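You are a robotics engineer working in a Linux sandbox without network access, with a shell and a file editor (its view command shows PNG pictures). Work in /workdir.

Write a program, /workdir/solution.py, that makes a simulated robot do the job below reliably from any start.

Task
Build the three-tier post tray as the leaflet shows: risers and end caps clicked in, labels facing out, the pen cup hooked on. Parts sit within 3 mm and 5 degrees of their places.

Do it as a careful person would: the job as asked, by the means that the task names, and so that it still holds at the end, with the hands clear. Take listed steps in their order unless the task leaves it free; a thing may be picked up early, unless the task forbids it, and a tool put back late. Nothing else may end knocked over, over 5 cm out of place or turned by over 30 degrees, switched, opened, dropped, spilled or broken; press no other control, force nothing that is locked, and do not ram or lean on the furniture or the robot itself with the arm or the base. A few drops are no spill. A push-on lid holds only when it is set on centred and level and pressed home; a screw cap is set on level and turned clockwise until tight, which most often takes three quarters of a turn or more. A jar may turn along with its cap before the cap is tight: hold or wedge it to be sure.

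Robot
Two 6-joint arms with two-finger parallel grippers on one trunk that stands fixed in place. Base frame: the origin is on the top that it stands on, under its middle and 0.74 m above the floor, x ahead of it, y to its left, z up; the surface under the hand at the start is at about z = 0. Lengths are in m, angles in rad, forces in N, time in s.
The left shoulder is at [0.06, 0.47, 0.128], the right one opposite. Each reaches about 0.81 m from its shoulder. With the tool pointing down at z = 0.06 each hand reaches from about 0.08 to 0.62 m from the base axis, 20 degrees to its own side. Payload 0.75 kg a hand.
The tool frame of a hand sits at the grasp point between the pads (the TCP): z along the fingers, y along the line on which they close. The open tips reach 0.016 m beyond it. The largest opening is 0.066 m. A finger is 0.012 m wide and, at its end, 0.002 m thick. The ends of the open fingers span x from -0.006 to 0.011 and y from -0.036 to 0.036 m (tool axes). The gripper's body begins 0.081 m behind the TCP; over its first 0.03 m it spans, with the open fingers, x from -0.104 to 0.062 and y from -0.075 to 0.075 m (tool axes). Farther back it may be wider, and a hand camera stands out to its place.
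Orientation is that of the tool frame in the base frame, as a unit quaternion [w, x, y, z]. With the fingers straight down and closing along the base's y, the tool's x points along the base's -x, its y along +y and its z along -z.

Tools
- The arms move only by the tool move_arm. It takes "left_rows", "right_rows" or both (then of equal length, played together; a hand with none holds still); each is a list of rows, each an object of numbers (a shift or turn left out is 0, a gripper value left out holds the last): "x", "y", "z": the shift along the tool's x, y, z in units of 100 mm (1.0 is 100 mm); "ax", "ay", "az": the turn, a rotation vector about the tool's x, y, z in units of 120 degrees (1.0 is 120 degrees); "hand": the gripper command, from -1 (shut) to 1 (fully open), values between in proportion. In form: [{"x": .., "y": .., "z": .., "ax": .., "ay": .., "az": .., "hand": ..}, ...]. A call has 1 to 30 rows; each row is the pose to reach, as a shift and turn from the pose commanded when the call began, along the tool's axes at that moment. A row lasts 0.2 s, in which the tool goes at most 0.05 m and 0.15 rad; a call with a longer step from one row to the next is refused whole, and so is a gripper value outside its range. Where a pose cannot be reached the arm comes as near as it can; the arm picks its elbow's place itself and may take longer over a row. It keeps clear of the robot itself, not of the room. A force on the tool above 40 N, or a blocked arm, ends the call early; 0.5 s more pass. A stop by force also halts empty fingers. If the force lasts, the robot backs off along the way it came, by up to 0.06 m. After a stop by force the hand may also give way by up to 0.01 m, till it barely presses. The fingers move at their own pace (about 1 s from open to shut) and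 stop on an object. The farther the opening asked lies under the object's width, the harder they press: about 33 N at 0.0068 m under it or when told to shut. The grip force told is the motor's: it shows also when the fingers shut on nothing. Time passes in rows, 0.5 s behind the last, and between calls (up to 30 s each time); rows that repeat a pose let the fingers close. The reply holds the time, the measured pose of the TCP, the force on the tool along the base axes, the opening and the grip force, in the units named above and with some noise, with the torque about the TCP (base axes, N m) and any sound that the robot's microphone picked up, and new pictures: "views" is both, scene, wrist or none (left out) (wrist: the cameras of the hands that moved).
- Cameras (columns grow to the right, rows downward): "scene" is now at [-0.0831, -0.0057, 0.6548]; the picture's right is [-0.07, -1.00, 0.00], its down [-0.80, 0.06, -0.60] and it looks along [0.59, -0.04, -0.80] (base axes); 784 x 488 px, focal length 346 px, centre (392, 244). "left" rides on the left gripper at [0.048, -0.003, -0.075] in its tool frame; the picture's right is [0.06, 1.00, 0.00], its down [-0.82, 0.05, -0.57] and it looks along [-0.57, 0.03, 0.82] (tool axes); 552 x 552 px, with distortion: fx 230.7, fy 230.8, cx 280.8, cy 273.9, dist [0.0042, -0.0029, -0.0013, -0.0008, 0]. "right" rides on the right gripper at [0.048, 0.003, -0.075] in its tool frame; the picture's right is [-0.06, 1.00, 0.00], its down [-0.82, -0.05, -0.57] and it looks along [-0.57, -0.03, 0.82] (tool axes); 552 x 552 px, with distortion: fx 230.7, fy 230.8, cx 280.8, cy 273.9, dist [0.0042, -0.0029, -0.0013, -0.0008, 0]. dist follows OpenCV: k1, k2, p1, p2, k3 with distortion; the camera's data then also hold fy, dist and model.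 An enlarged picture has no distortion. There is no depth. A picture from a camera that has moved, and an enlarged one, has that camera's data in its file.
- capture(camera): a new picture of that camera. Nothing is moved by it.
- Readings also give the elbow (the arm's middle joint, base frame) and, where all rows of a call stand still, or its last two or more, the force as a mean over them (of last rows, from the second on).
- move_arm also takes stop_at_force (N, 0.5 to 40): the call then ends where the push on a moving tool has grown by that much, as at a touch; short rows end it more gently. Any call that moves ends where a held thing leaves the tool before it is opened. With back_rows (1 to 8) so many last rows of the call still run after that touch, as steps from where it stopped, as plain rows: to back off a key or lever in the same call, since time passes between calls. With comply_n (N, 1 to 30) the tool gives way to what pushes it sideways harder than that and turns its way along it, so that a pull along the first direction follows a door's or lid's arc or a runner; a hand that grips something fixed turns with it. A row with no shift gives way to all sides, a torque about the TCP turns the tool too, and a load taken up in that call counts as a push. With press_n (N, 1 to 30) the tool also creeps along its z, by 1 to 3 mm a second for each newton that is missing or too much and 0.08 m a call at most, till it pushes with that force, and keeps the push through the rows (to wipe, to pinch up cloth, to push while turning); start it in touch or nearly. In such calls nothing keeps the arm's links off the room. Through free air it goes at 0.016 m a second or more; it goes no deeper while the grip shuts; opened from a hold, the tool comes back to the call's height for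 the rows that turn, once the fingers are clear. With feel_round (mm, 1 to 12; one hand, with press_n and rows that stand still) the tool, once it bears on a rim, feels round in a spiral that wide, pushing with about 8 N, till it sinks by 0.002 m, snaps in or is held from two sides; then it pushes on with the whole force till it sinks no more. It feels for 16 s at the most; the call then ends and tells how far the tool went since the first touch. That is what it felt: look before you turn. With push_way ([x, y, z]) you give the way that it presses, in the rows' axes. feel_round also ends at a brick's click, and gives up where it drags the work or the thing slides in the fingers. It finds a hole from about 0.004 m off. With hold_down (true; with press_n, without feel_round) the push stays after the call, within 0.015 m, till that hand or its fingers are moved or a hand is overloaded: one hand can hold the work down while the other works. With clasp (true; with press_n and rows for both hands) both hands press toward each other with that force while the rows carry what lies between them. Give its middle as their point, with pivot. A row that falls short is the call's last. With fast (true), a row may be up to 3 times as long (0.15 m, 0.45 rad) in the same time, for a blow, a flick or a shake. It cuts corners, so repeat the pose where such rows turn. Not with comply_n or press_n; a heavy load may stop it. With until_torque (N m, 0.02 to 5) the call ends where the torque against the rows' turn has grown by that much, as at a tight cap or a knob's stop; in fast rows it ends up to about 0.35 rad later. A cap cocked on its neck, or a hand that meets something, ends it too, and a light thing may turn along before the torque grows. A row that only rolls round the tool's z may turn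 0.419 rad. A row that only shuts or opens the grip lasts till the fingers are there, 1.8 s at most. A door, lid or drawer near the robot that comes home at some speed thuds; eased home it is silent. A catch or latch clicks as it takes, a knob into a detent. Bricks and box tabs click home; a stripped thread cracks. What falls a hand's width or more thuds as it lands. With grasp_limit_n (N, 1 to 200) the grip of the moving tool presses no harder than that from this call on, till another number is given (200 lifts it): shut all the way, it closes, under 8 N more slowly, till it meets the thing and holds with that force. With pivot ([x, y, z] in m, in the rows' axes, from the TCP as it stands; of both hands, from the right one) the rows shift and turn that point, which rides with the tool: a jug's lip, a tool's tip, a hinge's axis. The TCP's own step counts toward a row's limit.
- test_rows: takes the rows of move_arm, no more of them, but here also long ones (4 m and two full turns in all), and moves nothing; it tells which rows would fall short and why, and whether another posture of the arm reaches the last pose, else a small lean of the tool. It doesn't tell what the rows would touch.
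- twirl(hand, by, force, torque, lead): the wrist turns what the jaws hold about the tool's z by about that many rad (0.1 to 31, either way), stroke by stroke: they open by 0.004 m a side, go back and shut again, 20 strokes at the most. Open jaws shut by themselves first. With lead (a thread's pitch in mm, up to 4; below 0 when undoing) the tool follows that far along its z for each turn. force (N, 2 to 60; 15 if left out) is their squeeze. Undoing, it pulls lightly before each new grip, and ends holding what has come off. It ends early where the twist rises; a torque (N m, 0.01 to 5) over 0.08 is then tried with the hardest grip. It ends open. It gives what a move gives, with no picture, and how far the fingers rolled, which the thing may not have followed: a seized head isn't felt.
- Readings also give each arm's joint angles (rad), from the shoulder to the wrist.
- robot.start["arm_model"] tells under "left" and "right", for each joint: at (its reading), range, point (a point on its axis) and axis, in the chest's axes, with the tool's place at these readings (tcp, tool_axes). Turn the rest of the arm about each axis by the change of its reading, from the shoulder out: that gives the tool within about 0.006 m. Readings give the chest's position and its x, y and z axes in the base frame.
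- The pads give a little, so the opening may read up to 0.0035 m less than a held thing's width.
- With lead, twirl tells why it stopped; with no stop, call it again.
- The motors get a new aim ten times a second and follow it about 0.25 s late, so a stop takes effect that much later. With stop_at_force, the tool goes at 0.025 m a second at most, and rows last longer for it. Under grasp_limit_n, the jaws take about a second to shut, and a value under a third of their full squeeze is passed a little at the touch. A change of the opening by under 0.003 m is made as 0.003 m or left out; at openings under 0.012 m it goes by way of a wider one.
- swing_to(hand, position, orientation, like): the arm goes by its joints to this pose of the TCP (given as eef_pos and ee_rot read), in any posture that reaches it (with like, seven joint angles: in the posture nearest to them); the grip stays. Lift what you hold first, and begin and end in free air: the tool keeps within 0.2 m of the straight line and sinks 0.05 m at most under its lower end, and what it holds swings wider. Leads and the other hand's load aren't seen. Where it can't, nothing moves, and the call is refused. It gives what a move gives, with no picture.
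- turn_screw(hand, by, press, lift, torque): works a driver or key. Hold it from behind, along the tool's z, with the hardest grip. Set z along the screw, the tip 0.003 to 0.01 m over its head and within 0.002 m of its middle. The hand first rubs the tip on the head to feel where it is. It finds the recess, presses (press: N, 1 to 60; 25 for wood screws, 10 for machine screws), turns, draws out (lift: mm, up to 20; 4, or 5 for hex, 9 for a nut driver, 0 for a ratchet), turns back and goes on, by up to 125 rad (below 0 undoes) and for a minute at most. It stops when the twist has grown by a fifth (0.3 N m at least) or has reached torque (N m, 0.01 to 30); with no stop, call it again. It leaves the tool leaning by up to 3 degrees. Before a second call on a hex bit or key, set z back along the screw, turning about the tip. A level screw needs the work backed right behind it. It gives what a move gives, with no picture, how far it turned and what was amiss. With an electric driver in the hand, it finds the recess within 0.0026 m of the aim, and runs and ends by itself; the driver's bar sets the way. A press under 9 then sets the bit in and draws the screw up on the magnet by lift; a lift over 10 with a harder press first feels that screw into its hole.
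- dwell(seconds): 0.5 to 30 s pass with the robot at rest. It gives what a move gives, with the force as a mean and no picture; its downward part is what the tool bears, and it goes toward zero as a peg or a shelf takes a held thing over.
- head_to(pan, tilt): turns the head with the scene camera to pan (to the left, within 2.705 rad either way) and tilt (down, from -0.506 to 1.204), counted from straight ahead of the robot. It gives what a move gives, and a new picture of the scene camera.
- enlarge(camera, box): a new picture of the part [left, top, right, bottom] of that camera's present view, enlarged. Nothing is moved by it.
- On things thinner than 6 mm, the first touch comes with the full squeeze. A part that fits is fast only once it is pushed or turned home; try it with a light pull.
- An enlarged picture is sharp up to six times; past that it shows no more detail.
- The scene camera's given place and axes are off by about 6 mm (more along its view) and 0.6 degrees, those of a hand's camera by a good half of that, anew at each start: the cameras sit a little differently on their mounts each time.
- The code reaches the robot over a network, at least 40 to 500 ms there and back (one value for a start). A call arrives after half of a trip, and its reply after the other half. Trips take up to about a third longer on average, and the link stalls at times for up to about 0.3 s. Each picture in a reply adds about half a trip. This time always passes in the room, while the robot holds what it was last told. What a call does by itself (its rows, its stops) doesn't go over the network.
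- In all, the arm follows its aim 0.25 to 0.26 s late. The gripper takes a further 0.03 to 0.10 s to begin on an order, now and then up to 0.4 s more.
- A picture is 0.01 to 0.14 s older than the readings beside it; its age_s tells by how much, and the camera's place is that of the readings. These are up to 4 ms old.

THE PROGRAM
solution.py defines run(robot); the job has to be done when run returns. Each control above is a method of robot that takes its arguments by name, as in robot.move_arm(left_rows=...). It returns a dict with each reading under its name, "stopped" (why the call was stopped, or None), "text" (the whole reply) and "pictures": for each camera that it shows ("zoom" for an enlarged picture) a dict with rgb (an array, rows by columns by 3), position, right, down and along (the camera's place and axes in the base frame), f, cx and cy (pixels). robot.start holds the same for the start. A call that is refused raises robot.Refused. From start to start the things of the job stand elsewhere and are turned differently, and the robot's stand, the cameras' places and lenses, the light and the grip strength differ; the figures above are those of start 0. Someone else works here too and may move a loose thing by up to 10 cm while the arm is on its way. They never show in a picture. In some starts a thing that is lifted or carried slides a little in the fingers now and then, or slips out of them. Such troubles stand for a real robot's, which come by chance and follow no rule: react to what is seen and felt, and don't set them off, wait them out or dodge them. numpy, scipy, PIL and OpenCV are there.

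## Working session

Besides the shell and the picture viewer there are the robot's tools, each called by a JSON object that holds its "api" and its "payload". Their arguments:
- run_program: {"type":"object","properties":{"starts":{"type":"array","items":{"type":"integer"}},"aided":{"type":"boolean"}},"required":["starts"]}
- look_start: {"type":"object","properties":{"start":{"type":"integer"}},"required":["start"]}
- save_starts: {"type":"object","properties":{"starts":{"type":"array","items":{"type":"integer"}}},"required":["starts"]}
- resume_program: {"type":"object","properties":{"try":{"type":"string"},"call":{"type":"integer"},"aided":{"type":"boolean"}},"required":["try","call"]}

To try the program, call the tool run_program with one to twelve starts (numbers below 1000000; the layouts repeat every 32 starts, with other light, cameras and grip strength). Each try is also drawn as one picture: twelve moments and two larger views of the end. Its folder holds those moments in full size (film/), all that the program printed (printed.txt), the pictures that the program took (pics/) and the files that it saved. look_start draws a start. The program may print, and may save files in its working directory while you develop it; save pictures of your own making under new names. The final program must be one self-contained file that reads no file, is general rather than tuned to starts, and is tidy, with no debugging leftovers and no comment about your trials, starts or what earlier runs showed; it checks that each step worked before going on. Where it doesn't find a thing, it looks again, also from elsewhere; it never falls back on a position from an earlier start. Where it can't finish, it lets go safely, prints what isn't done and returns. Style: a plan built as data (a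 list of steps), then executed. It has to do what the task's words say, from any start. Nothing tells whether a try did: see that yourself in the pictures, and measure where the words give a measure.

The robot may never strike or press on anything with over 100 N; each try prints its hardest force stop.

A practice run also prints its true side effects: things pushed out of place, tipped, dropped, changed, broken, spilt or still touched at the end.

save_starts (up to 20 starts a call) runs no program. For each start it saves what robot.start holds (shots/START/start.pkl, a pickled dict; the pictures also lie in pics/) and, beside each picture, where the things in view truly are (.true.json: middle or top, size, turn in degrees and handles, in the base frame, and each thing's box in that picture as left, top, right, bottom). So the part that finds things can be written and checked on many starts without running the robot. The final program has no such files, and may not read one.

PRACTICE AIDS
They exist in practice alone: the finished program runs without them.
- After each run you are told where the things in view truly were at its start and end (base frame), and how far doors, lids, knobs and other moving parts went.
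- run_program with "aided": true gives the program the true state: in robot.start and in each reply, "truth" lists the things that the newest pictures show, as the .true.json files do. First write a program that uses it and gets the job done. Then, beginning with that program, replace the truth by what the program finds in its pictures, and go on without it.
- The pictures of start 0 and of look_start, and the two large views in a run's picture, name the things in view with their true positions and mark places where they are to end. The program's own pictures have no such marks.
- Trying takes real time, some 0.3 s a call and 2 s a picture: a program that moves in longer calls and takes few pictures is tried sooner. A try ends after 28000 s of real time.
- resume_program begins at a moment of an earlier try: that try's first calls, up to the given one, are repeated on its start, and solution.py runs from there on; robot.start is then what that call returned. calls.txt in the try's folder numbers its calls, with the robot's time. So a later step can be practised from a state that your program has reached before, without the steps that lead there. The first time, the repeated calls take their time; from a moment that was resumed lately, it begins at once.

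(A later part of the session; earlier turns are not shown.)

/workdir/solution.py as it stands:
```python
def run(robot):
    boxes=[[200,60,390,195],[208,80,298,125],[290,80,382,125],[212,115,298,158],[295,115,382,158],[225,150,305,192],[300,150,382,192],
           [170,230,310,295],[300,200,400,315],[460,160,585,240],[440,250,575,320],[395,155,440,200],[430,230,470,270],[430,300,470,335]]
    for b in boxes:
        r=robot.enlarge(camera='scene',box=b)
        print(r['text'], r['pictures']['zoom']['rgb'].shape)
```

```bash
cd /workdir; python3 -c "
import json,pickle
for s in range(16,32):
    T={}
    for c in ['scene','left','right']:
        for t in json.load(open(f'shots/{s}/pics/000_{c}.true.json'))['things']:
            T[(t['name'],tuple(t['centre']))]=t
    st=pickle.load(open(f'shots/{s}/start.pkl','rb'));P=st['pictures']
    o=[]
    seen=set()
    for (n,c),t in T.items():
        if n in seen and t['tilt']==0: continue
        seen.add(n)
        o.append('%s %.3f %.3f %d'%(n.split()[0][:4]+n.split()[-1][:3],c[0],c[1],t['yaw'])+(' TILT%d'%t['tilt'] if t['tilt'] else ''))
    print(s,' | '.join(o))
from PIL import Image
import numpy as np, cv2
def ortho(s):
    p=pickle.load(open(f'shots/{s}/start.pkl','rb'))['pictures']['scene']
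    xs=np.linspace(0.68,0.0,340); ys=np.linspace(0.62,-0.62,620)
    X,Y=np.meshgrid(xs,ys,indexing='ij')
    D=np.stack([X,Y,0*X],-1)-p['position']
    z=D@p['along']
    return cv2.remap(p['rgb'],(D@p['right']/z*p['f']+p['cx']).astype('f4'),(D@p['down']/z*p['f']+p['cy']).astype('f4'),cv2.INTER_CUBIC)
for b in range(2):
  W=Image.new('RGB',(620*3,340*3))
  for i in range(8):
    W.paste(Image.fromarray(ortho(16+b*8+i)),((i%3)*620,(i//3)*340))
  W.save(f'pics/m{b}.png')
"
```

```text
16 blactra 0.358 -0.053 -84 | bluetra 0.407 0.302 -92 | orantra 0.414 -0.350 -91 | greelab 0.292 -0.470 116 | yelllab 0.197 -0.435 -94 | redlab 0.177 -0.223 140 | whitdiv 0.258 -0.350 0 | greycup 0.498 -0.111 95 | silvris 0.283 0.373 -90
17 blactra 0.289 -0.042 -95 | bluetra 0.405 0.297 -87 | orantra 0.569 -0.395 -172 | greelab 0.175 -0.224 -57 | yelllab 0.152 -0.042 -176 | redlab 0.450 -0.166 -47 | whitdiv 0.258 -0.350 0 | greycup 0.479 -0.082 -56 | silvris 0.283 0.373 -90
18 blactra 0.217 -0.022 -176 | bluetra 0.416 0.297 -89 | orantra 0.545 -0.321 90 | greelab 0.154 -0.285 158 | yelllab 0.524 -0.141 -176 | redlab 0.206 -0.179 -142 TILT10 | whitdiv 0.258 -0.300 0 | greycup 0.452 0.052 -123 | silvris 0.283 0.423 -90
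19 blactra 0.279 0.061 -6 | bluetra 0.406 0.337 -84 | orantra 0.514 -0.247 16 | greelab 0.196 -0.131 -96 | yelllab 0.221 -0.453 4 TILT90 | redlab 0.194 -0.277 71 | whitdiv 0.258 -0.300 0 | greycup 0.494 -0.087 165 | silvris 0.283 0.423 -90
20 blactra 0.290 0.061 -77 | bluetra 0.406 0.383 -86 | orantra 0.520 -0.257 -142 | greelab 0.190 -0.355 118 | yelllab 0.218 -0.430 -179 | redlab 0.270 -0.409 94 | whitdiv 0.258 -0.250 0 | greycup 0.508 -0.011 -7 | silvris 0.283 0.473 -90
21 blactra 0.286 0.061 -79 | bluetra 0.401 0.393 -89 | orantra 0.537 -0.268 -52 | greelab 0.286 -0.371 125 | yelllab 0.154 0.010 71 | redlab 0.164 -0.256 -109 | whitdiv 0.258 -0.250 0 | greycup 0.463 0.148 -165 | silvris 0.283 0.473 -90
22 blactra 0.342 -0.003 180 | bluetra 0.422 0.289 -89 | orantra 0.522 -0.363 -43 | greelab 0.264 -0.221 -35 | yelllab 0.178 -0.390 118 | redlab 0.314 -0.160 -149 | whitdiv 0.258 -0.350 0 | greycup 0.424 -0.164 27 | silvris 0.283 0.373 -90
23 blactra 0.238 -0.075 -163 | bluetra 0.411 0.283 -83 | orantra 0.587 -0.286 77 | greelab 0.201 -0.413 85 | yelllab 0.318 -0.416 107 | redlab 0.172 -0.299 141 | whitdiv 0.258 -0.350 0 | greycup 0.437 -0.003 17 | silvris 0.283 0.373 -90
24 blactra 0.302 -0.034 -93 | bluetra 0.416 0.264 -93 | orantra 0.476 -0.424 140 | greelab 0.253 -0.226 -98 | yelllab 0.172 -0.081 94 | redlab 0.292 -0.189 -129 TILT90 | whitdiv 0.258 -0.350 0 | greycup 0.460 -0.108 159 | silvris 0.283 0.373 -90
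25 blactra 0.368 -0.029 95 | bluetra 0.414 0.260 -89 | orantra 0.483 -0.397 115 | greelab 0.193 -0.359 -64 | yelllab 0.143 -0.130 128 | redlab 0.254 -0.468 -144 | whitdiv 0.258 -0.350 0 | greycup 0.552 -0.181 -59 | silvris 0.283 0.373 -90
26 blactra 0.265 0.043 -106 | bluetra 0.422 0.355 -91 | orantra 0.502 -0.279 -2 | greelab 0.174 -0.144 -13 | yelllab 0.179 -0.199 82 | redlab 0.145 -0.326 150 | whitdiv 0.258 -0.250 0 | greycup 0.539 -0.008 141 | silvris 0.283 0.473 -90
27 blactra 0.284 0.042 -80 | bluetra 0.414 0.401 -91 | orantra 0.536 -0.224 10 | greelab 0.310 -0.156 -92 | yelllab 0.227 -0.392 9 | redlab 0.174 -0.326 -13 | whitdiv 0.258 -0.250 0 | greycup 0.456 -0.007 80 | silvris 0.283 0.473 -90
28 blactra 0.337 0.047 -81 | bluetra 0.419 0.372 -89 | orantra 0.495 -0.304 -80 | greelab 0.180 -0.362 151 | yelllab 0.153 -0.144 59 | redlab 0.174 -0.074 -116 | whitdiv 0.258 -0.250 0 | greycup 0.499 -0.077 86 | silvris 0.283 0.473 -90
29 blactra 0.290 -0.026 -94 | bluetra 0.422 0.299 -89 | orantra 0.497 -0.322 -152 | greelab 0.235 -0.526 92 | yelllab 0.150 -0.044 -165 | redlab 0.185 -0.241 12 | whitdiv 0.258 -0.350 0 | greycup 0.435 -0.034 -101 | silvris 0.283 0.373 -90
30 blactra 0.331 -0.074 -93 | bluetra 0.404 0.249 -89 | orantra 0.537 -0.430 45 | greelab 0.138 -0.337 106 | yelllab 0.197 -0.073 60 | redlab 0.184 -0.256 111 | whitdiv 0.258 -0.350 0 | greycup 0.483 -0.053 -7 | silvris 0.283 0.373 -90
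31 blactra 0.312 -0.081 -94 | bluetra 0.421 0.212 -87 | orantra 0.515 -0.407 177 | greelab 0.332 -0.293 109 | yelllab 0.172 -0.324 -125 | redlab 0.480 -0.239 -97 | whitdiv 0.258 -0.350 0 | greycup 0.484 -0.150 -106 | silvris 0.283 0.373 -90
```

View /workdir/pics/m0.png

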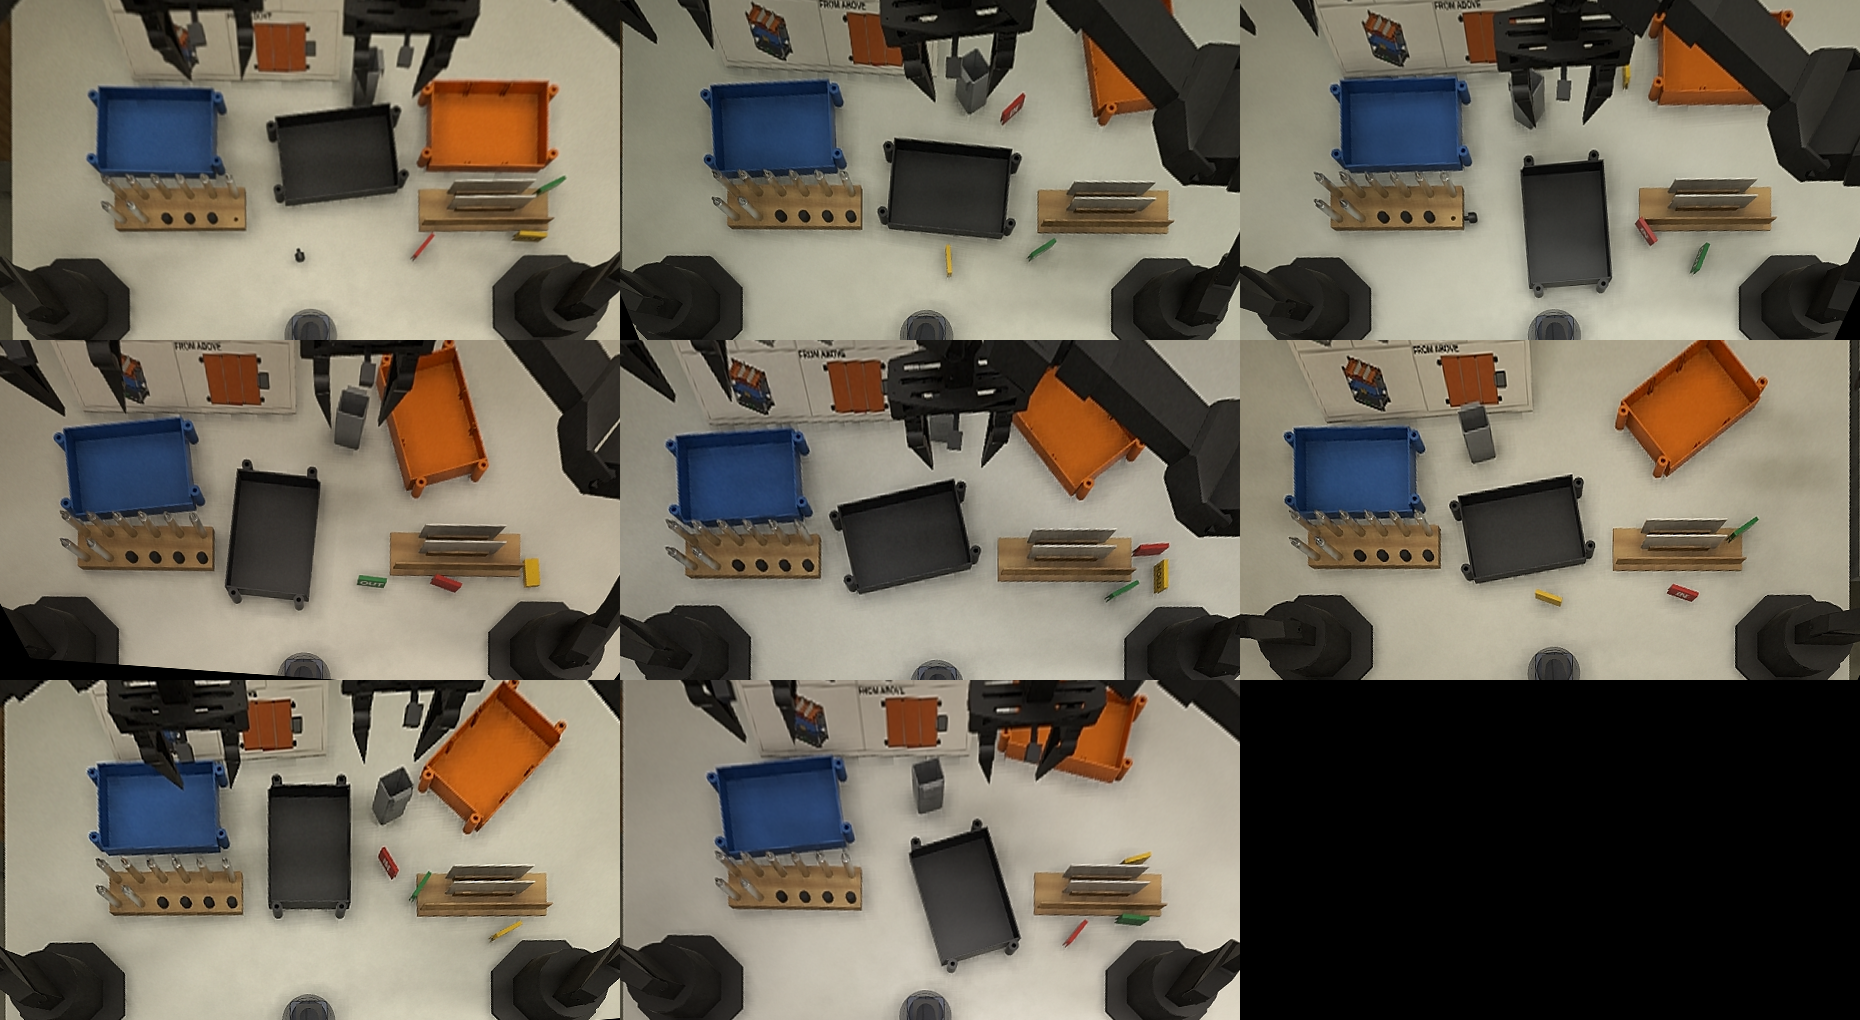

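View /workdir/pics/m1.png

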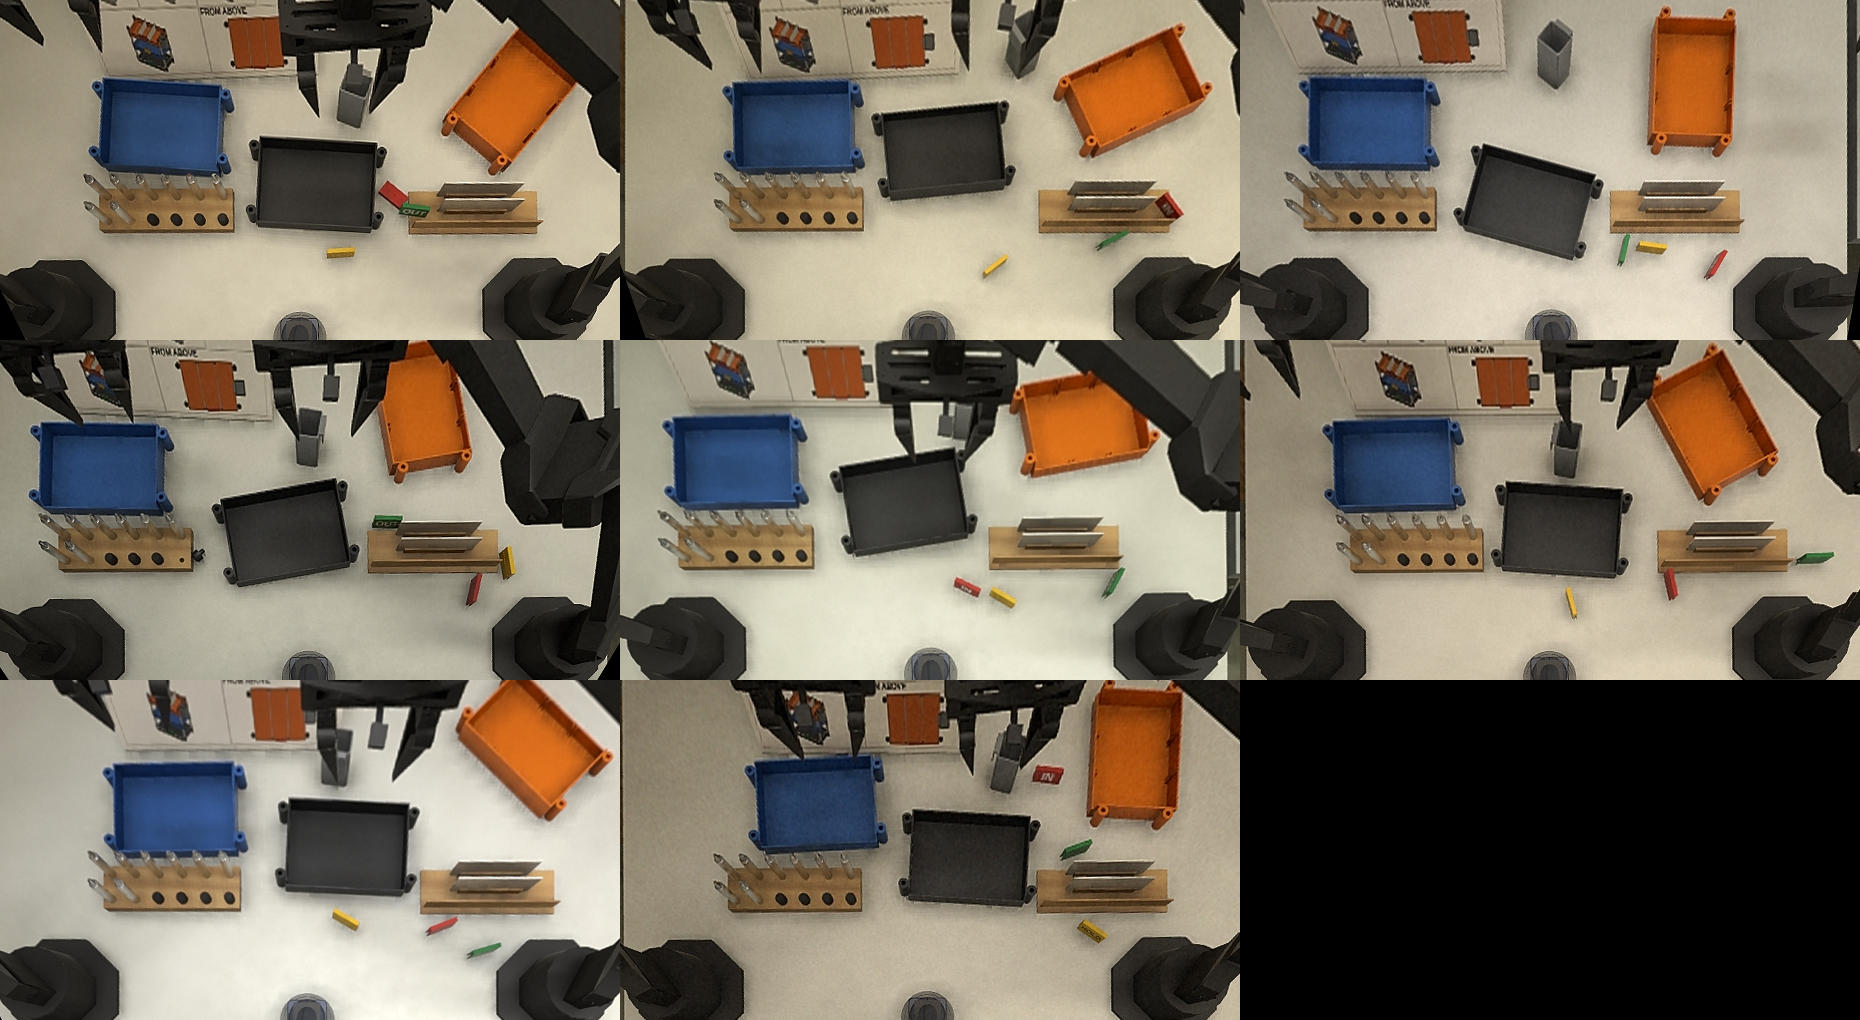

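```bash
mkdir -p /workdir/dev; cd /workdir; cat > dev/base0.py <<'EOF'
import numpy as np, json, math, pickle
from scipy.spatial.transform import Rotation as Rot
def rv(v): return Rot.from_rotvec(v).as_matrix()
def logR(R): return Rot.from_matrix(R).as_rotvec()
def Rx(a): return rv([a,0,0])
def Ry(a): return rv([0,a,0])
def Rz(a): return rv([0,0,a])
def pose(R=np.eye(3),p=(0,0,0)):
    T=np.eye(4);T[:3,:3]=R;T[:3,3]=p;return T
def inv(T): return pose(T[:3,:3].T,-T[:3,:3].T@T[:3,3])
def read(r,s):
    w,x,y,z=r[s+'_ee_rot']; return pose(Rot.from_quat([x,y,z,w]).as_matrix(),r[s+'_eef_pos'])
def down(p,az=0,tilt=0):
    return pose(Rz(az)@Ry(math.pi-tilt),p)
SG={'left':-1,'right':1}
def fk(s,q):
    g=SG[s]
    T=pose(Rz(g*q[0])@Ry(q[1]),(0.06,-g*0.47,0.1282))
    T=T@pose(Ry(q[2]),(0.0596,0,0.3))@pose(Rz(g*q[3])@Ry(q[4])@Rz(g*q[5]),(0,0,0.3))@pose(p=(0,0,0.1997))
    return T
def ik(s,T):
    g=SG[s]
    w=T[:3,3]-0.1997*T[:3,2]-np.array((0.06,-g*0.47,0.1282))
    a=math.atan2(w[1],w[0]); r=math.hypot(w[0],w[1]); d=math.hypot(r,w[2])
    L1=math.hypot(0.0596,0.3);L2=0.3;o=math.atan2(0.0596,0.3)
    c=(d*d-L1*L1-L2*L2)/(2*L1*L2)
    if abs(c)>1: return None
    e=math.acos(c)
    q2=math.atan2(r,w[2])-math.atan2(L2*math.sin(e),L1+L2*c)-o
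    q3=e+o
    M=(Rz(a)@Ry(q2+q3)).T@T[:3,:3]
    return np.array([g*a,q2,q3,g*math.atan2(M[1,2],M[0,2]),math.acos(np.clip(M[2,2],-1,1)),g*math.atan2(M[2,1],-M[2,0])])
def joints(r,s):
    q=r[s+'_joint angles'];return np.array(q[:2]+q[3:])
class B:
    def __init__(s,robot):
        s.r=robot;s.last=robot.start;s.cmd={h:read(robot.start,h) for h in SG};s.log=[];s.n=0
    def rec(s,r,tag):
        s.last=r;s.n+=1
        d={k:v for k,v in r.items() if k not in('pictures','arm_model')}
        d['cmd']={h:s.cmd[h].copy() for h in SG};d['tag']=tag;d['n']=s.n
        s.log.append(d);return r
    def save(s): pickle.dump(s.log,open('log.pkl','wb'))
    def rows(s,h,Ts,hand=None):
        o=[]
        for T in Ts:
            D=inv(s.cmd[h])@T;v=logR(D[:3,:3])/(2*math.pi/3)
            row=dict(x=D[0,3]*10,y=D[1,3]*10,z=D[2,3]*10,ax=v[0],ay=v[1],az=v[2])
            row={k:float(x) for k,x in row.items()}
            if hand is not None: row['hand']=hand
            o.append(row)
        return o
    def play(s,h,Ts,hand=None,tag='',**kw):
        for i in range(0,len(Ts),30):
            k=dict(kw)
            if i+30<len(Ts): k.pop('views',None)
            r=s.r.move_arm(**{h+'_rows':s.rows(h,Ts[i:i+30],hand)},**k)
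            s.cmd[h]=Ts[i:i+30][-1].copy()
            s.rec(r,tag)
        return r
    def line(s,A,Bb,step=0.04,rot=0.13):
        v=logR(A[:3,:3].T@Bb[:3,:3]);d=Bb[:3,3]-A[:3,3]
        n=max(1,math.ceil(max(np.linalg.norm(v)/rot,np.linalg.norm(d)/step)))
        return [pose(A[:3,:3]@rv(v*i/n),A[:3,3]+d*i/n) for i in range(1,n+1)]
    def go(s,h,T,hand=None,step=0.04,hold=1,**kw):
        return s.play(h,s.line(s.cmd[h],T,step)+[T]*hold,hand,**kw)
EOF
cat dev/base0.py > solution.py; cat >> solution.py <<'EOF'
import time
def run(robot):
    b=B(robot)
    np.set_printoptions(precision=1,suppress=True,linewidth=200)
    def show(h,tag):
        r=b.last;T=read(r,h);C=b.cmd[h]
        print('%-8s t%.1f'%(tag,r['t']),'dp',(T[:3,3]-C[:3,3])*1e3,'dr',np.degrees(logR(T[:3,:3]@C[:3,:3].T)),'dq',(ik(h,T)-ik(h,C))*1e3,'qr',(joints(r,h)-ik(h,T))*1e3,'F',r[h+'_force'],r['stopped'])
    t0=time.time()
    h='left'
    P=np.array([0.3,0.15,0.15])
    b.go(h,down(P,-0.9),tag='a');show(h,'a');print(b.last['text'])
    for i in range(2):
        b.go(h,b.cmd[h],hold=4);show(h,'wait')
    for ax in range(3):
        for sg in (1,-1,-1,1):
            for i in range(4):
                P[ax]+=sg*0.002
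                b.go(h,down(P,-0.9));show(h,'%s%+d'%('xyz'[ax],sg))
    print(time.time()-t0)
    q0=ik(h,b.cmd[h])
    for amp in (0.01,0.02,0.03):
      for k in range(3):
        P2=P+np.random.uniform(-.03,.03,3)
        b.go(h,down(P2,-0.9));b.go(h,down(P,-0.9));show(h,'pre')
        Ts=[fk(h,q0+amp*(1-i/10)*(-1)**i*np.array([1,1,-1,1,1,1])) for i in range(10)]+[down(P,-0.9)]
        b.play(h,Ts);show(h,'dith%.2f'%amp)
    print(robot.test_rows(left_rows=[dict(x=-5)])['text'])
    print(robot.test_rows(left_rows=[dict(x=0)]))
    print(time.time()-t0)
    b.save()
EOF
```

```text
(no output)
```

{"api": "run_program", "payload": {"starts": [4]}}

```text
start 4: the program ran to its end; ended at 105 s after 80 calls; force stops 0; side effects: none; picture: runs/004_start4/film.png
truly, at the start (base frame, m): black bottom tray middle [0.309, 0.106, 0.018], turned -4.0 degrees; blue middle tray middle [0.416, 0.369, 0.016], turned -92.0 degrees; orange top tray middle [0.504, -0.324, 0.016], turned -78.0 degrees; green label middle [0.334, -0.117, 0.014], turned -153.0 degrees; yellow label middle [0.16, -0.115, 0.014], turned 82.0 degrees; red label middle [0.195, -0.334, 0.014], turned 69.0 degrees; white divider middle [0.258, -0.25, 0.027], turned 0.0 degrees; white divider middle [0.289, -0.25, 0.027], turned 0.0 degrees; grey pen cup middle [0.557, -0.042, 0.035], turned 84.0 degrees; silver riser middle [0.283, 0.473, 0.044], turned -90.0 degrees; silver riser middle [0.283, 0.428, 0.044], turned -90.0 degrees; silver riser middle [0.283, 0.383, 0.044], turned -90.0 degrees; silver riser middle [0.283, 0.338, 0.044], turned -90.0 degrees; silver riser middle [0.283, 0.293, 0.044], turned -90.0 degrees; silver riser middle [0.283, 0.248, 0.044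], turned -90.0 degrees; silver riser middle [0.235, 0.473, 0.044], turned -90.0 degrees
truly, at the end (base frame, m): black bottom tray middle [0.309, 0.106, 0.018], turned -4.0 degrees; blue middle tray middle [0.416, 0.369, 0.016], turned -92.0 degrees; orange top tray middle [0.504, -0.324, 0.016], turned -78.0 degrees; green label middle [0.334, -0.117, 0.014], turned -153.0 degrees; yellow label middle [0.16, -0.115, 0.014], turned 82.0 degrees; red label middle [0.195, -0.334, 0.014], turned 69.0 degrees; white divider middle [0.258, -0.25, 0.027], turned 0.0 degrees; white divider middle [0.289, -0.25, 0.027], turned 0.0 degrees; grey pen cup middle [0.557, -0.042, 0.035], turned 84.0 degrees; silver riser middle [0.283, 0.473, 0.044], turned -90.0 degrees; silver riser middle [0.283, 0.428, 0.044], turned -90.0 degrees; silver riser middle [0.283, 0.383, 0.044], turned -90.0 degrees; silver riser middle [0.283, 0.338, 0.044], turned -90.0 degrees; silver riser middle [0.283, 0.293, 0.044], turned -90.0 degrees; silver riser middle [0.283, 0.248, 0.044], turned -90.0 degrees; silver riser middle [0.235, 0.473, 0.044], turned -90.0 degrees
 dp [-0.7  0.4 -5.7] dr [ 1.   0.2 -0. ] dq [ 4.7 11.7  3.5 -8.   0.1  6. ] qr [ 0.   1.6 -1.  -1.   1.4 -2.3] F [1.5, -2.6, -0.3] None
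pre      t71.4 dp [ 0.1 -1.6 -5. ] dr [1.  0.2 0.1] dq [ 6.  17.9 -7.4 -7.9  4.9 10. ] qr [ 0.7  0.4 -2.1 -1.1  2.7 -0.3] F [3.6, -5.8, 0.9] None
dith0.01 t74.3 dp [ 0.5 -1.  -6.3] dr [1.  0.2 0. ] dq [ 4.4 18.1 -3.2 -8.   0.5  6.6] qr [ 0.3  0.2 -1.2  1.   1.1 -0.9] F [3.1, -4.4, -0.5] None
pre      t76.4 dp [ 1.8  0.8 -5. ] dr [ 1.1  0.1 -0.1] dq [ 0.  15.5 -4.1 -9.9  4.8 -0.1] qr [-0.3 -1.3 -0.3  2.9  0.7 -3.2] F [4.1, -4.4, 0.4] None
dith0.02 t79.3 dp [ 0.9 -0.1 -5. ] dr [ 0.9  0.2 -0.1] dq [ 1.4 14.9 -3.3 -6.2  2.8  0.5] qr [ 0.3 -0.6 -1.1 -0.8  0.8  0.2] F [0.7, -2.7, 0.0] None
pre      t81.5 dp [-1.1  2.1 -6.1] dr [1.2 0.4 0.1] dq [ 2.5 10.9  6.1 -6.9  4.6  6.2] qr [-0.7  0.4 -1.6 -0.1  1.  -2.5] F [-2.4, 1.2, -2.7] None
dith0.02 t84.4 dp [ 3.1  1.2 -3.7] dr [ 0.9 -0.2 -0.1] dq [ -1.8  12.6  -4.6 -12.7   2.8  -1.3] qr [-0.5  0.7 -1.9  0.7  0.7 -0. ] F [2.5, -2.8, 0.2] None
pre      t86.6 dp [-1.8  2.8 -6.1] dr [1.4 0.2 0. ] dq [  5.    7.8  10.4 -11.5   3.5   8. ] qr [-0.3  1.5 -2.8  1.5  2.1 -0.3] F [-2.5, 2.5, -2.7] None
dith0.02 t89.5 dp [ 1.2  0.1 -3.5] dr [ 0.9 -0.  -0. ] dq [ 2.3 12.2 -4.7 -9.9  4.3  4. ] qr [ 0.4  1.1 -1.8 -0.1  1.3 -1.3] F [0.7, -1.5, -1.0] None
pre      t91.6 dp [ 0.4 -2.7 -3.9] dr [1.  0.  0.1] dq [  8.4  20.  -14.  -10.6   8.6  12.9] qr [-0.7  0.3 -2.4  0.6  1.9 -2.2] F [3.0, -5.6, 0.9] None
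dith0.03 t94.5 dp [ 1.   0.  -4.4] dr [ 1.1  0.2 -0.1] dq [ 2.3 16.8 -7.9 -8.9  9.1  2. ] qr [ 0.4 -0.5  0.4 -0.1 -0.6  0.7] F [0.4, -0.4, -1.0] None
pre      t96.7 dp [-0.4  1.7 -0.2] dr [ 0.9  0.1 -0.1] dq [ 2.6  3.7 -4.3 -8.9 14.2  2.2] qr [ 0.1  0.6 -0.1 -0.1  1.4  0.5] F [-3.3, 4.8, -1.8] None
dith0.03 t99.6 dp [ 0.4  0.1 -3.2] dr [ 0.8  0.  -0. ] dq [ 3.   9.8 -2.5 -8.1  3.5  4.3] qr [-0.3 -0.5 -2.  -0.9  2.  -0.6] F [0.7, -1.8, 2.2] None
pre      t101.8 dp [ -3.5   1.9 -13. ] dr [1.7 0.7 0.1] dq [ 8.3 18.7 19.2 -8.4 -6.4 12.6] qr [-0.6  1.6 -0.6 -0.6  1.  -1.9] F [-0.1, -0.3, -3.3] None
dith0.03 t104.7 dp [ 1.2  1.4 -4.9] dr [ 1.   0.  -0.1] dq [  0.8  11.6   0.9 -10.8   1.9   0.9] qr [ 0.9 -0.3 -0.4  0.8 -0.4 -0.2] F [-0.7, 0.5, -0.2] None
left hand would fall short: row 1 (row 1: the arm is stretched; short by 0.339 m and 0.0 rad; no clear posture reaches the last pose from here)
{'stopped': None, 'text': 'every row is in reach', 'every row is in reach': '', 'pictures': {}}
46.24776744842529
```

```bash
cd /workdir; head -72 runs/004_start4/printed.txt | cut -c1-170
```

```text
a        t2.5 dp [ 2.6  5.6 -4.2] dr [1.1 0.2 0.4] dq [-9.3  5.4  7.2 -9.   5.4 -0.6] qr [-0.  -1.1 -0.6  0.   0.1 -2.7] F [-3.6, 5.7, -1.7] None
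t: 2.5
left_eef_pos: [0.3026, 0.1556, 0.1458]
left_ee_rot: [-0.006, 0.432, 0.902, 0.008]
left_force: [-3.6, 5.7, -1.7]
left_moment: [0.07, 0.09, 0.1]
left_opening: 0.0659
left_grip_force: 0.0
left_joint angles: [0.918, 0.166, 0.0, 1.634, -0.009, 1.358, 0.024]
left_elbow: [0.1259, 0.3839, 0.4141]
right_eef_pos: [0.3947, -0.469, 0.2018]
right_ee_rot: [-0.01, 0.0, 1.0, -0.001]
right_force: [-1.9, 0.0, -1.3]
right_moment: [0.02, -0.1, 0.02]
right_opening: 0.0659
right_grip_force: 0.0
right_joint angles: [0.005, -0.065, 0.0, 1.735, -0.002, 1.492, 0.003]
right_elbow: [0.1001, -0.4701, 0.431]
left joints allow a turn about the tool's z of: [2.967, -2.967]
chest position: [-0.0001, -0.0, 0.1281]
chest axes: [[1.0, 0.0, 0.0], [0.0, 1.0, 0.0], [0.0, 0.0, 1.0]]
head pan, tilt: [0.042, 0.979]
wait     t4.2 dp [ 2.6  5.6 -4.1] dr [1.1 0.2 0.4] dq [-9.3  5.3  6.9 -9.   5.8 -0.6] qr [-0.   1.  -0.4  0.  -0.2 -2.7] F [-4.0, 4.8, -1.6] None
wait     t5.8 dp [ 2.6  5.6 -4.1] dr [1.1 0.2 0.4] dq [-9.3  5.3  6.9 -9.   5.8 -0.6] qr [-0.   1.  -0.4  0.  -0.2 -2.7] F [-3.7, 4.4, -1.3] None
x+1      t6.9 dp [ 2.1  3.7 -3.6] dr [0.9 0.1 0.4] dq [-5.4  5.9  4.2 -9.   3.3  3.3] qr [ 0.1  1.5 -1.4  0.   2.8 -2.6] F [-3.2, 5.3, -2.4] None
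x+1      t8.0 dp [ 0.3  3.4 -2.9] dr [0.9 0.1 0.1] dq [-1.3  2.7  6.3 -9.1  4.5  2.9] qr [-0.   0.8 -2.1  0.1  1.2  0.8] F [-5.0, 5.0, -2.2] None
x+1      t9.1 dp [-1.   2.5 -2.5] dr [ 0.9  0.1 -0. ] dq [ 2.6  2.1  5.7 -9.1  5.6  4.1] qr [-0.   0.5 -1.1  0.1  2.6 -0.5] F [-3.2, 5.5, -1.6] None
x+1      t10.2 dp [-2.6  2.1 -3.4] dr [ 1.   0.2 -0.1] dq [ 5.9  1.8  9.3 -8.2  4.2  5.4] qr [ 0.6  0.9 -2.2 -0.8  2.5 -0.9] F [-4.8, 4.8, -1.8] None
x-1      t11.3 dp [-0.2  2.3 -3.2] dr [ 0.9  0.1 -0.1] dq [ 1.3  4.7  4.5 -9.1  4.2  1. ] qr [-0.7  1.9 -2.9  0.1  4.  -0.4] F [-3.3, 3.3, -1.6] None
x-1      t12.4 dp [ 1.8  2.3 -3.2] dr [ 0.9  0.1 -0.1] dq [-2.6  8.6 -0.9 -9.1  5.7 -2.9] qr [-0.7  1.9 -2.9  0.1  4.  -0.4] F [-0.3, 2.5, -0.8] None
x-1      t13.5 dp [ 2.6  1.2 -3. ] dr [ 0.9  0.1 -0.1] dq [-2.6 12.8 -7.3 -9.1  8.  -2.9] qr [-0.7  1.6 -1.8  0.1  3.2 -1.4] F [2.0, -1.7, 1.5] None
x-1      t14.6 dp [ 4.1  0.5 -3.3] dr [ 0.9  0.1 -0.1] dq [ -4.5  17.8 -13.1  -9.    8.8  -4.8] qr [ 0.2  0.5 -1.4  0.   1.8 -1.5] F [3.2, -3.1, 1.1] None
x-1      t15.7 dp [ 4.   0.9 -5.2] dr [ 1.1  0.2 -0.1] dq [ -5.   20.8 -10.7  -8.9   7.8  -5.3] qr [ 0.7  1.3 -2.  -0.1  2.1 -2. ] F [3.3, -5.5, 0.0] None
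x-1      t16.8 dp [ 3.   0.4 -7.6] dr [ 1.1  0.2 -0.1] dq [-2.3 22.  -4.  -8.8  0.  -2.6] qr [ 1.  -0.  -1.9 -0.2  1.3 -1.8] F [4.9, -5.3, 0.4] None
x-1      t17.8 dp [ 4.1  0.4 -6.6] dr [ 1.   0.2 -0. ] dq [-5.  21.6 -6.8 -7.9  0.6 -3.7] qr [-0.4  1.2 -1.3 -1.1  2.1 -0.7] F [5.0, -5.2, 0.4] None
x-1      t18.9 dp [ 3.5  1.1 -6.3] dr [ 1.1  0.2 -0. ] dq [-4.5 20.1 -5.7 -8.7  3.7 -3. ] qr [ 0.  -0.6 -0.5 -0.3  0.3 -0.5] F [4.9, -5.5, 0.5] None
x+1      t20.0 dp [ 1.5  1.1 -6.3] dr [ 1.1  0.2 -0. ] dq [-0.4 16.4 -0.6 -8.7  2.4  1.1] qr [ 0.  -0.6 -0.5 -0.3  0.3 -0.5] F [1.4, -2.1, -0.8] None
x+1      t21.1 dp [-0.9  1.7 -6.3] dr [ 1.2  0.3 -0. ] dq [ 3.1 11.4  6.2 -7.8  2.3  4.4] qr [ 0.6  0.6 -2.1 -1.2  2.   0.3] F [-1.9, 0.7, -1.8] None
x+1      t22.2 dp [-2.2  1.3 -5.3] dr [ 1.1  0.2 -0.1] dq [ 6.8  8.   7.3 -8.7  2.8  6.5] qr [-1.1  0.1 -1.  -0.3  0.2 -0.8] F [-3.1, 2.6, -3.5] None
x+1      t23.3 dp [-2.2  2.  -4.5] dr [ 1.   0.2 -0.1] dq [ 5.3  3.8 10.3 -8.   1.3  4.8] qr [ 1.4  0.5 -0.7 -1.   2.3  0.9] F [-4.2, 3.8, -2.5] None
y+1      t24.4 dp [-1.6  0.2 -4.5] dr [ 1.   0.2 -0.1] dq [ 6.8  9.6  2.4 -8.   3.4  6.4] qr [ 0.9 -0.1 -1.9 -1.   2.1 -0.6] F [-0.5, -0.8, -0.9] None
y+1      t25.5 dp [-0.6 -1.1 -4.7] dr [ 1.   0.2 -0.1] dq [ 6.8 15.  -4.2 -8.   4.6  6.4] qr [ 0.9 -0.4 -2.2 -1.   0.7 -1.6] F [2.2, -3.3, 0.2] None
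y+1      t26.6 dp [-0.5 -0.9 -5.3] dr [ 1.   0.2 -0.1] dq [ 6.4 15.1 -2.3 -8.1  2.5  6. ] qr [ 0.4  0.6 -2.1 -0.9  3.6 -1.1] F [3.5, -5.6, 0.0] None
y+1      t27.6 dp [ 0.8 -1.3 -5.4] dr [ 1.   0.2 -0.1] dq [ 4.4 18.7 -6.8 -8.2  3.3  4. ] qr [ 0.5  1.1 -2.5 -0.8  4.5 -0.1] F [3.8, -6.7, 0.8] None
y-1      t28.7 dp [ 0.9  0.5 -5.4] dr [ 1.   0.2 -0.1] dq [ 1.5 14.3 -0.9 -8.2  1.8  1.1] qr [ 0.4  0.4 -1.5 -0.8  2.3 -0.2] F [2.5, -2.6, 0.3] None
y-1      t29.8 dp [ 0.9  2.5 -5.4] dr [ 1.   0.2 -0.1] dq [-1.6  9.2  6.1 -8.2 -0.  -2. ] qr [ 0.4  0.4 -1.5 -0.8  2.3 -0.2] F [-1.0, 1.1, -1.4] None
y-1      t30.9 dp [ 0.9  3.8 -4.1] dr [ 0.9  0.1 -0. ] dq [-3.1  3.7  9.  -9.1  0.7 -1.6] qr [ 0.8  0.7 -1.5  0.1  1.7 -1.7] F [-2.7, 4.8, -3.2] None
y-1      t32.0 dp [ 1.1  4.9 -2.4] dr [ 0.8  0.  -0.1] dq [-5.6 -1.7 10.6 -8.2  1.9 -6.1] qr [ 0.3  1.  -1.1 -0.8  1.7 -0.2] F [-4.4, 5.4, -2.4] None
y-1      t33.1 dp [ 1.4  4.9 -1.9] dr [ 0.7 -0.1 -0.1] dq [-5.7 -2.7 10.3 -9.1  1.5 -6. ] qr [ 0.4 -0.2 -0.6  0.1  2.2 -1.3] F [-3.0, 6.0, -0.9] None
y-1      t34.2 dp [ 0.5  4.6 -2.2] dr [ 0.7 -0.1 -0.1] dq [-3.5 -3.5 12.4 -9.   0.2 -3.7] qr [-0.8  0.4 -0.6  0.   1.5 -1.5] F [-3.2, 5.0, -1.8] None
y-1      t35.3 dp [ 0.9  4.3 -2.5] dr [ 0.7 -0.1 -0.1] dq [-3.8 -1.8 11.  -9.  -0.2 -4.1] qr [-0.4  0.5 -1.1 -0.   1.9 -1.1] F [-3.7, 5.9, -1.2] None
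y-1      t36.4 dp [ 0.6  4.5 -2.5] dr [ 0.7 -0.1 -0. ] dq [-3.5 -2.9 12.6 -8.9 -0.5 -2. ] qr [-0.6  0.4 -0.5 -0.1  1.3 -2.1] F [-3.2, 5.5, -2.1] None
y+1      t37.5 dp [ 0.7  2.3 -2.4] dr [ 0.7 -0.1 -0. ] dq [-0.4  3.   4.1 -8.9  2.   1. ] qr [-0.7 -0.2  0.8 -0.1  0.7 -2.2] F [-0.5, 1.0, 0.8] None
y+1      t38.5 dp [ 0.7  0.3 -2.4] dr [ 0.7 -0.1 -0. ] dq [ 2.5  8.2 -3.  -8.9  4.   4. ] qr [-0.7 -0.2  0.8 -0.1  0.7 -2.2] F [-0.3, -0.3, 0.0] None
y+1      t39.7 dp [ 0.7 -1.5 -2.6] dr [ 0.7 -0.1 -0.1] dq [ 5.2 13.  -8.9 -9.   5.1  4.8] qr [-0.5  0.1 -0.4 -0.   1.6 -0.1] F [2.0, -4.0, 2.9] None
y+1      t40.8 dp [ 0.5 -1.9 -4.8] dr [ 0.9  0.1 -0.1] dq [ 6.2 18.1 -8.4 -8.9  3.9  5.9] qr [ 0.5  0.2 -1.  -0.1  1.7 -2.2] F [2.7, -4.9, 0.1] None
z+1      t41.9 dp [ 0.1 -1.3 -6.8] dr [ 1.1  0.2 -0.1] dq [ 6.  20.1 -4.3 -8.8  2.2  5.7] qr [ 0.7 -0.4 -0.3 -0.2  0.  -2. ] F [3.1, -3.0, -0.9] None
z+1      t43.0 dp [-0.3  0.2 -8.6] dr [ 1.4  0.5 -0.1] dq [ 4.1 20.7  1.1 -7.8  2.4  3.5] qr [ 0.6  0.4 -0.8 -1.2  2.5 -0.8] F [0.9, -1.3, -2.6] None
z+1      t44.0 dp [-1.1  1.3 -9.8] dr [ 1.6  0.6 -0.1] dq [ 4.  20.   6.4 -7.7  2.4  3.4] qr [ 0.7  0.5 -1.  -1.3  1.2 -0.7] F [-0.3, -0.5, -3.2] None
z+1      t45.1 dp [ -1.6   1.9 -10.7] dr [ 1.6  0.6 -0.1] dq [ 4.2 17.9 12.2 -7.7 -1.4  3.5] qr [ 0.5  0.8 -1.8 -1.3  4.7  0.2] F [0.4, 0.2, -3.6] None
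z-1      t46.2 dp [-1.3  1.5 -8.7] dr [ 1.6  0.6 -0.1] dq [ 4.1 18.2  5.  -7.7  5.5  3.5] qr [ 0.6 -0.8  0.4 -1.3  0.1  0.2] F [1.5, -2.5, -1.7] None
z-1      t47.3 dp [-1.   0.8 -6.6] dr [ 1.4  0.5 -0.1] dq [ 4.6 16.3  0.4 -7.8  7.6  4. ] qr [ 0.1 -0.3  0.  -1.2  1.3 -0.3] F [2.1, -3.5, -1.2] None
z-1      t48.4 dp [-0.1 -0.4 -5.1] dr [ 1.   0.2 -0.1] dq [ 4.7 14.4 -2.2 -8.   3.2  4.1] qr [ 0.   0.3 -0.3 -1.   1.1 -0.4] F [3.8, -6.1, 0.9] None
z-1      t49.5 dp [ 0.  -0.3 -4. ] dr [ 1.   0.2 -0.1] dq [ 4.3 13.6 -4.9 -8.   6.6  3.8] qr [ 0.4 -0.3  0.4 -1.  -1.1 -0.1] F [3.7, -5.7, 1.8] None
z-1      t50.6 dp [-0.5  0.3 -4.4] dr [ 1.   0.2 -0.1] dq [ 4.4 11.4 -0.5 -8.   4.5  4. ] qr [ 0.3  0.4 -1.8 -1.   2.4 -1.3] F [2.5, -5.2, 0.9] None
z-1      t51.7 dp [-0.1 -0.6 -2.4] dr [ 0.8  0.  -0.1] dq [ 5.  10.1 -5.7 -8.1  6.4  4.6] qr [-0.3  0.2  0.6 -0.9 -0.2 -1.9] F [3.1, -4.1, 1.6] None
z-1      t52.8 dp [ 0.2 -0.6 -1.8] dr [ 0.7 -0.2 -0.1] dq [  5.3   8.   -4.8 -10.    4.1   5.4] qr [-0.6  0.8 -2.1  1.   1.3 -2.7] F [1.7, -3.6, 0.9] None
z-1      t53.9 dp [ 0.4 -0.9 -0.2] dr [ 0.5 -0.2 -0.1] dq [ 5.   6.2 -7.8 -9.1  6.2  4.9] qr [-0.3  1.1 -1.8  0.1  1.5 -2.2] F [2.0, -2.8, 1.4] None
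z+1      t55.0 dp [ 0.2 -0.5 -2.3] dr [ 0.6 -0.1 -0.1] dq [ 4.3  7.6 -2.5 -8.2  1.3  4. ] qr [ 0.4  1.3 -2.4 -0.8  2.1 -1.3] F [1.2, -2.8, 0.8] None
z+1      t56.0 dp [-0.6  0.4 -4.3] dr [ 0.9  0.1 -0.1] dq [ 5.   9.8  1.3 -8.9  2.4  4.8] qr [-0.3  0.5 -1.4 -0.1  1.7 -2.1] F [1.2, -2.1, -1.1] None
z+1      t57.1 dp [-0.6  1.2 -6.4] dr [ 1.   0.2 -0.1] dq [ 3.3 10.5  7.6 -8.  -2.8  2.9] qr [-0.6  1.4 -2.9 -1.   2.6 -0.2] F [1.0, -2.3, -1.0] None
z+1      t58.2 dp [-1.2  2.1 -8.6] dr [ 1.3  0.4 -0.1] dq [ 3.6 13.2 11.5 -8.8 -2.2  3.3] qr [-0.9  0.  -1.9 -0.2  2.8 -0.6] F [-0.1, -0.6, -3.4] None
```

```bash
cd /workdir; cat dev/base0.py > solution.py; cat >> solution.py <<'EOF'
import time
def run(robot):
    b=B(robot)
    t0=time.time()
    def shot(h,p,az,tilt=0,hand=None):
        T=down(p,az,tilt)
        b.go(h,T,hand=hand,hold=2,tag='shot',views='wrist')
    def zoom(h,box):
        b.rec(robot.enlarge(camera=h,box=box),'zoom')
    h='left'
    shot(h,(0.33,0.25,0.2),-0.9)
    shot(h,(0.33,0.12,0.15),-0.9)
    shot(h,(0.40,0.16,0.09),-0.9)
    shot(h,(0.22,0.16,0.09),-0.9)
    shot(h,(0.22,0.05,0.09),-0.9,0.4)
    shot(h,(0.40,0.05,0.09),-0.9,0.6)
    shot(h,(0.33,0.12,0.15),0.3)
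    shot(h,(0.33,0.12,0.15),1.4)
    shot(h,(0.33,0.2,0.25),-0.9)
    shot(h,(0.33,0.2,0.2),-2.2)
    shot(h,(0.283,0.293,0.13),-1.5)
    shot(h,(0.283,0.293,0.13),0)
    shot(h,(0.283,0.428,0.13),0)
    shot(h,(0.235,0.293,0.07),0)
    zoom(h,[180,130,380,330])
    shot(h,(0.15,0.293,0.1),0,hand=1)
    for hand in (1,0,-0.5,-1):
        b.go(h,b.cmd[h],hand=hand,hold=6,views='wrist',tag='fing')
        zoom(h,[180,170,380,370])
    shot(h,(0.2,0.4,0.2),0,hand=1)
    h='right'
    shot(h,(0.5,-0.32,0.15),0.3)
    shot(h,(0.5,-0.32,0.08),0.3)
    shot(h,(0.5,-0.32,0.12),1.8)
    shot(h,(0.48,-0.1,0.14),0.7,0.3)
    zoom(h,[180,130,380,330])
    shot(h,(0.334,-0.117,0.07),0.45)
    zoom(h,[180,130,380,330])
    shot(h,(0.33,0.0,0.15),1.0,0.3)
    shot(h,(0.28,-0.25,0.1),1.57)
    shot(h,(0.28,-0.25,0.1),0)
    shot(h,(0.16,-0.115,0.06),1.43)
    zoom(h,[180,130,380,330])
    print(time.time()-t0)
    b.save()
EOF
```

```text
(no output)
```

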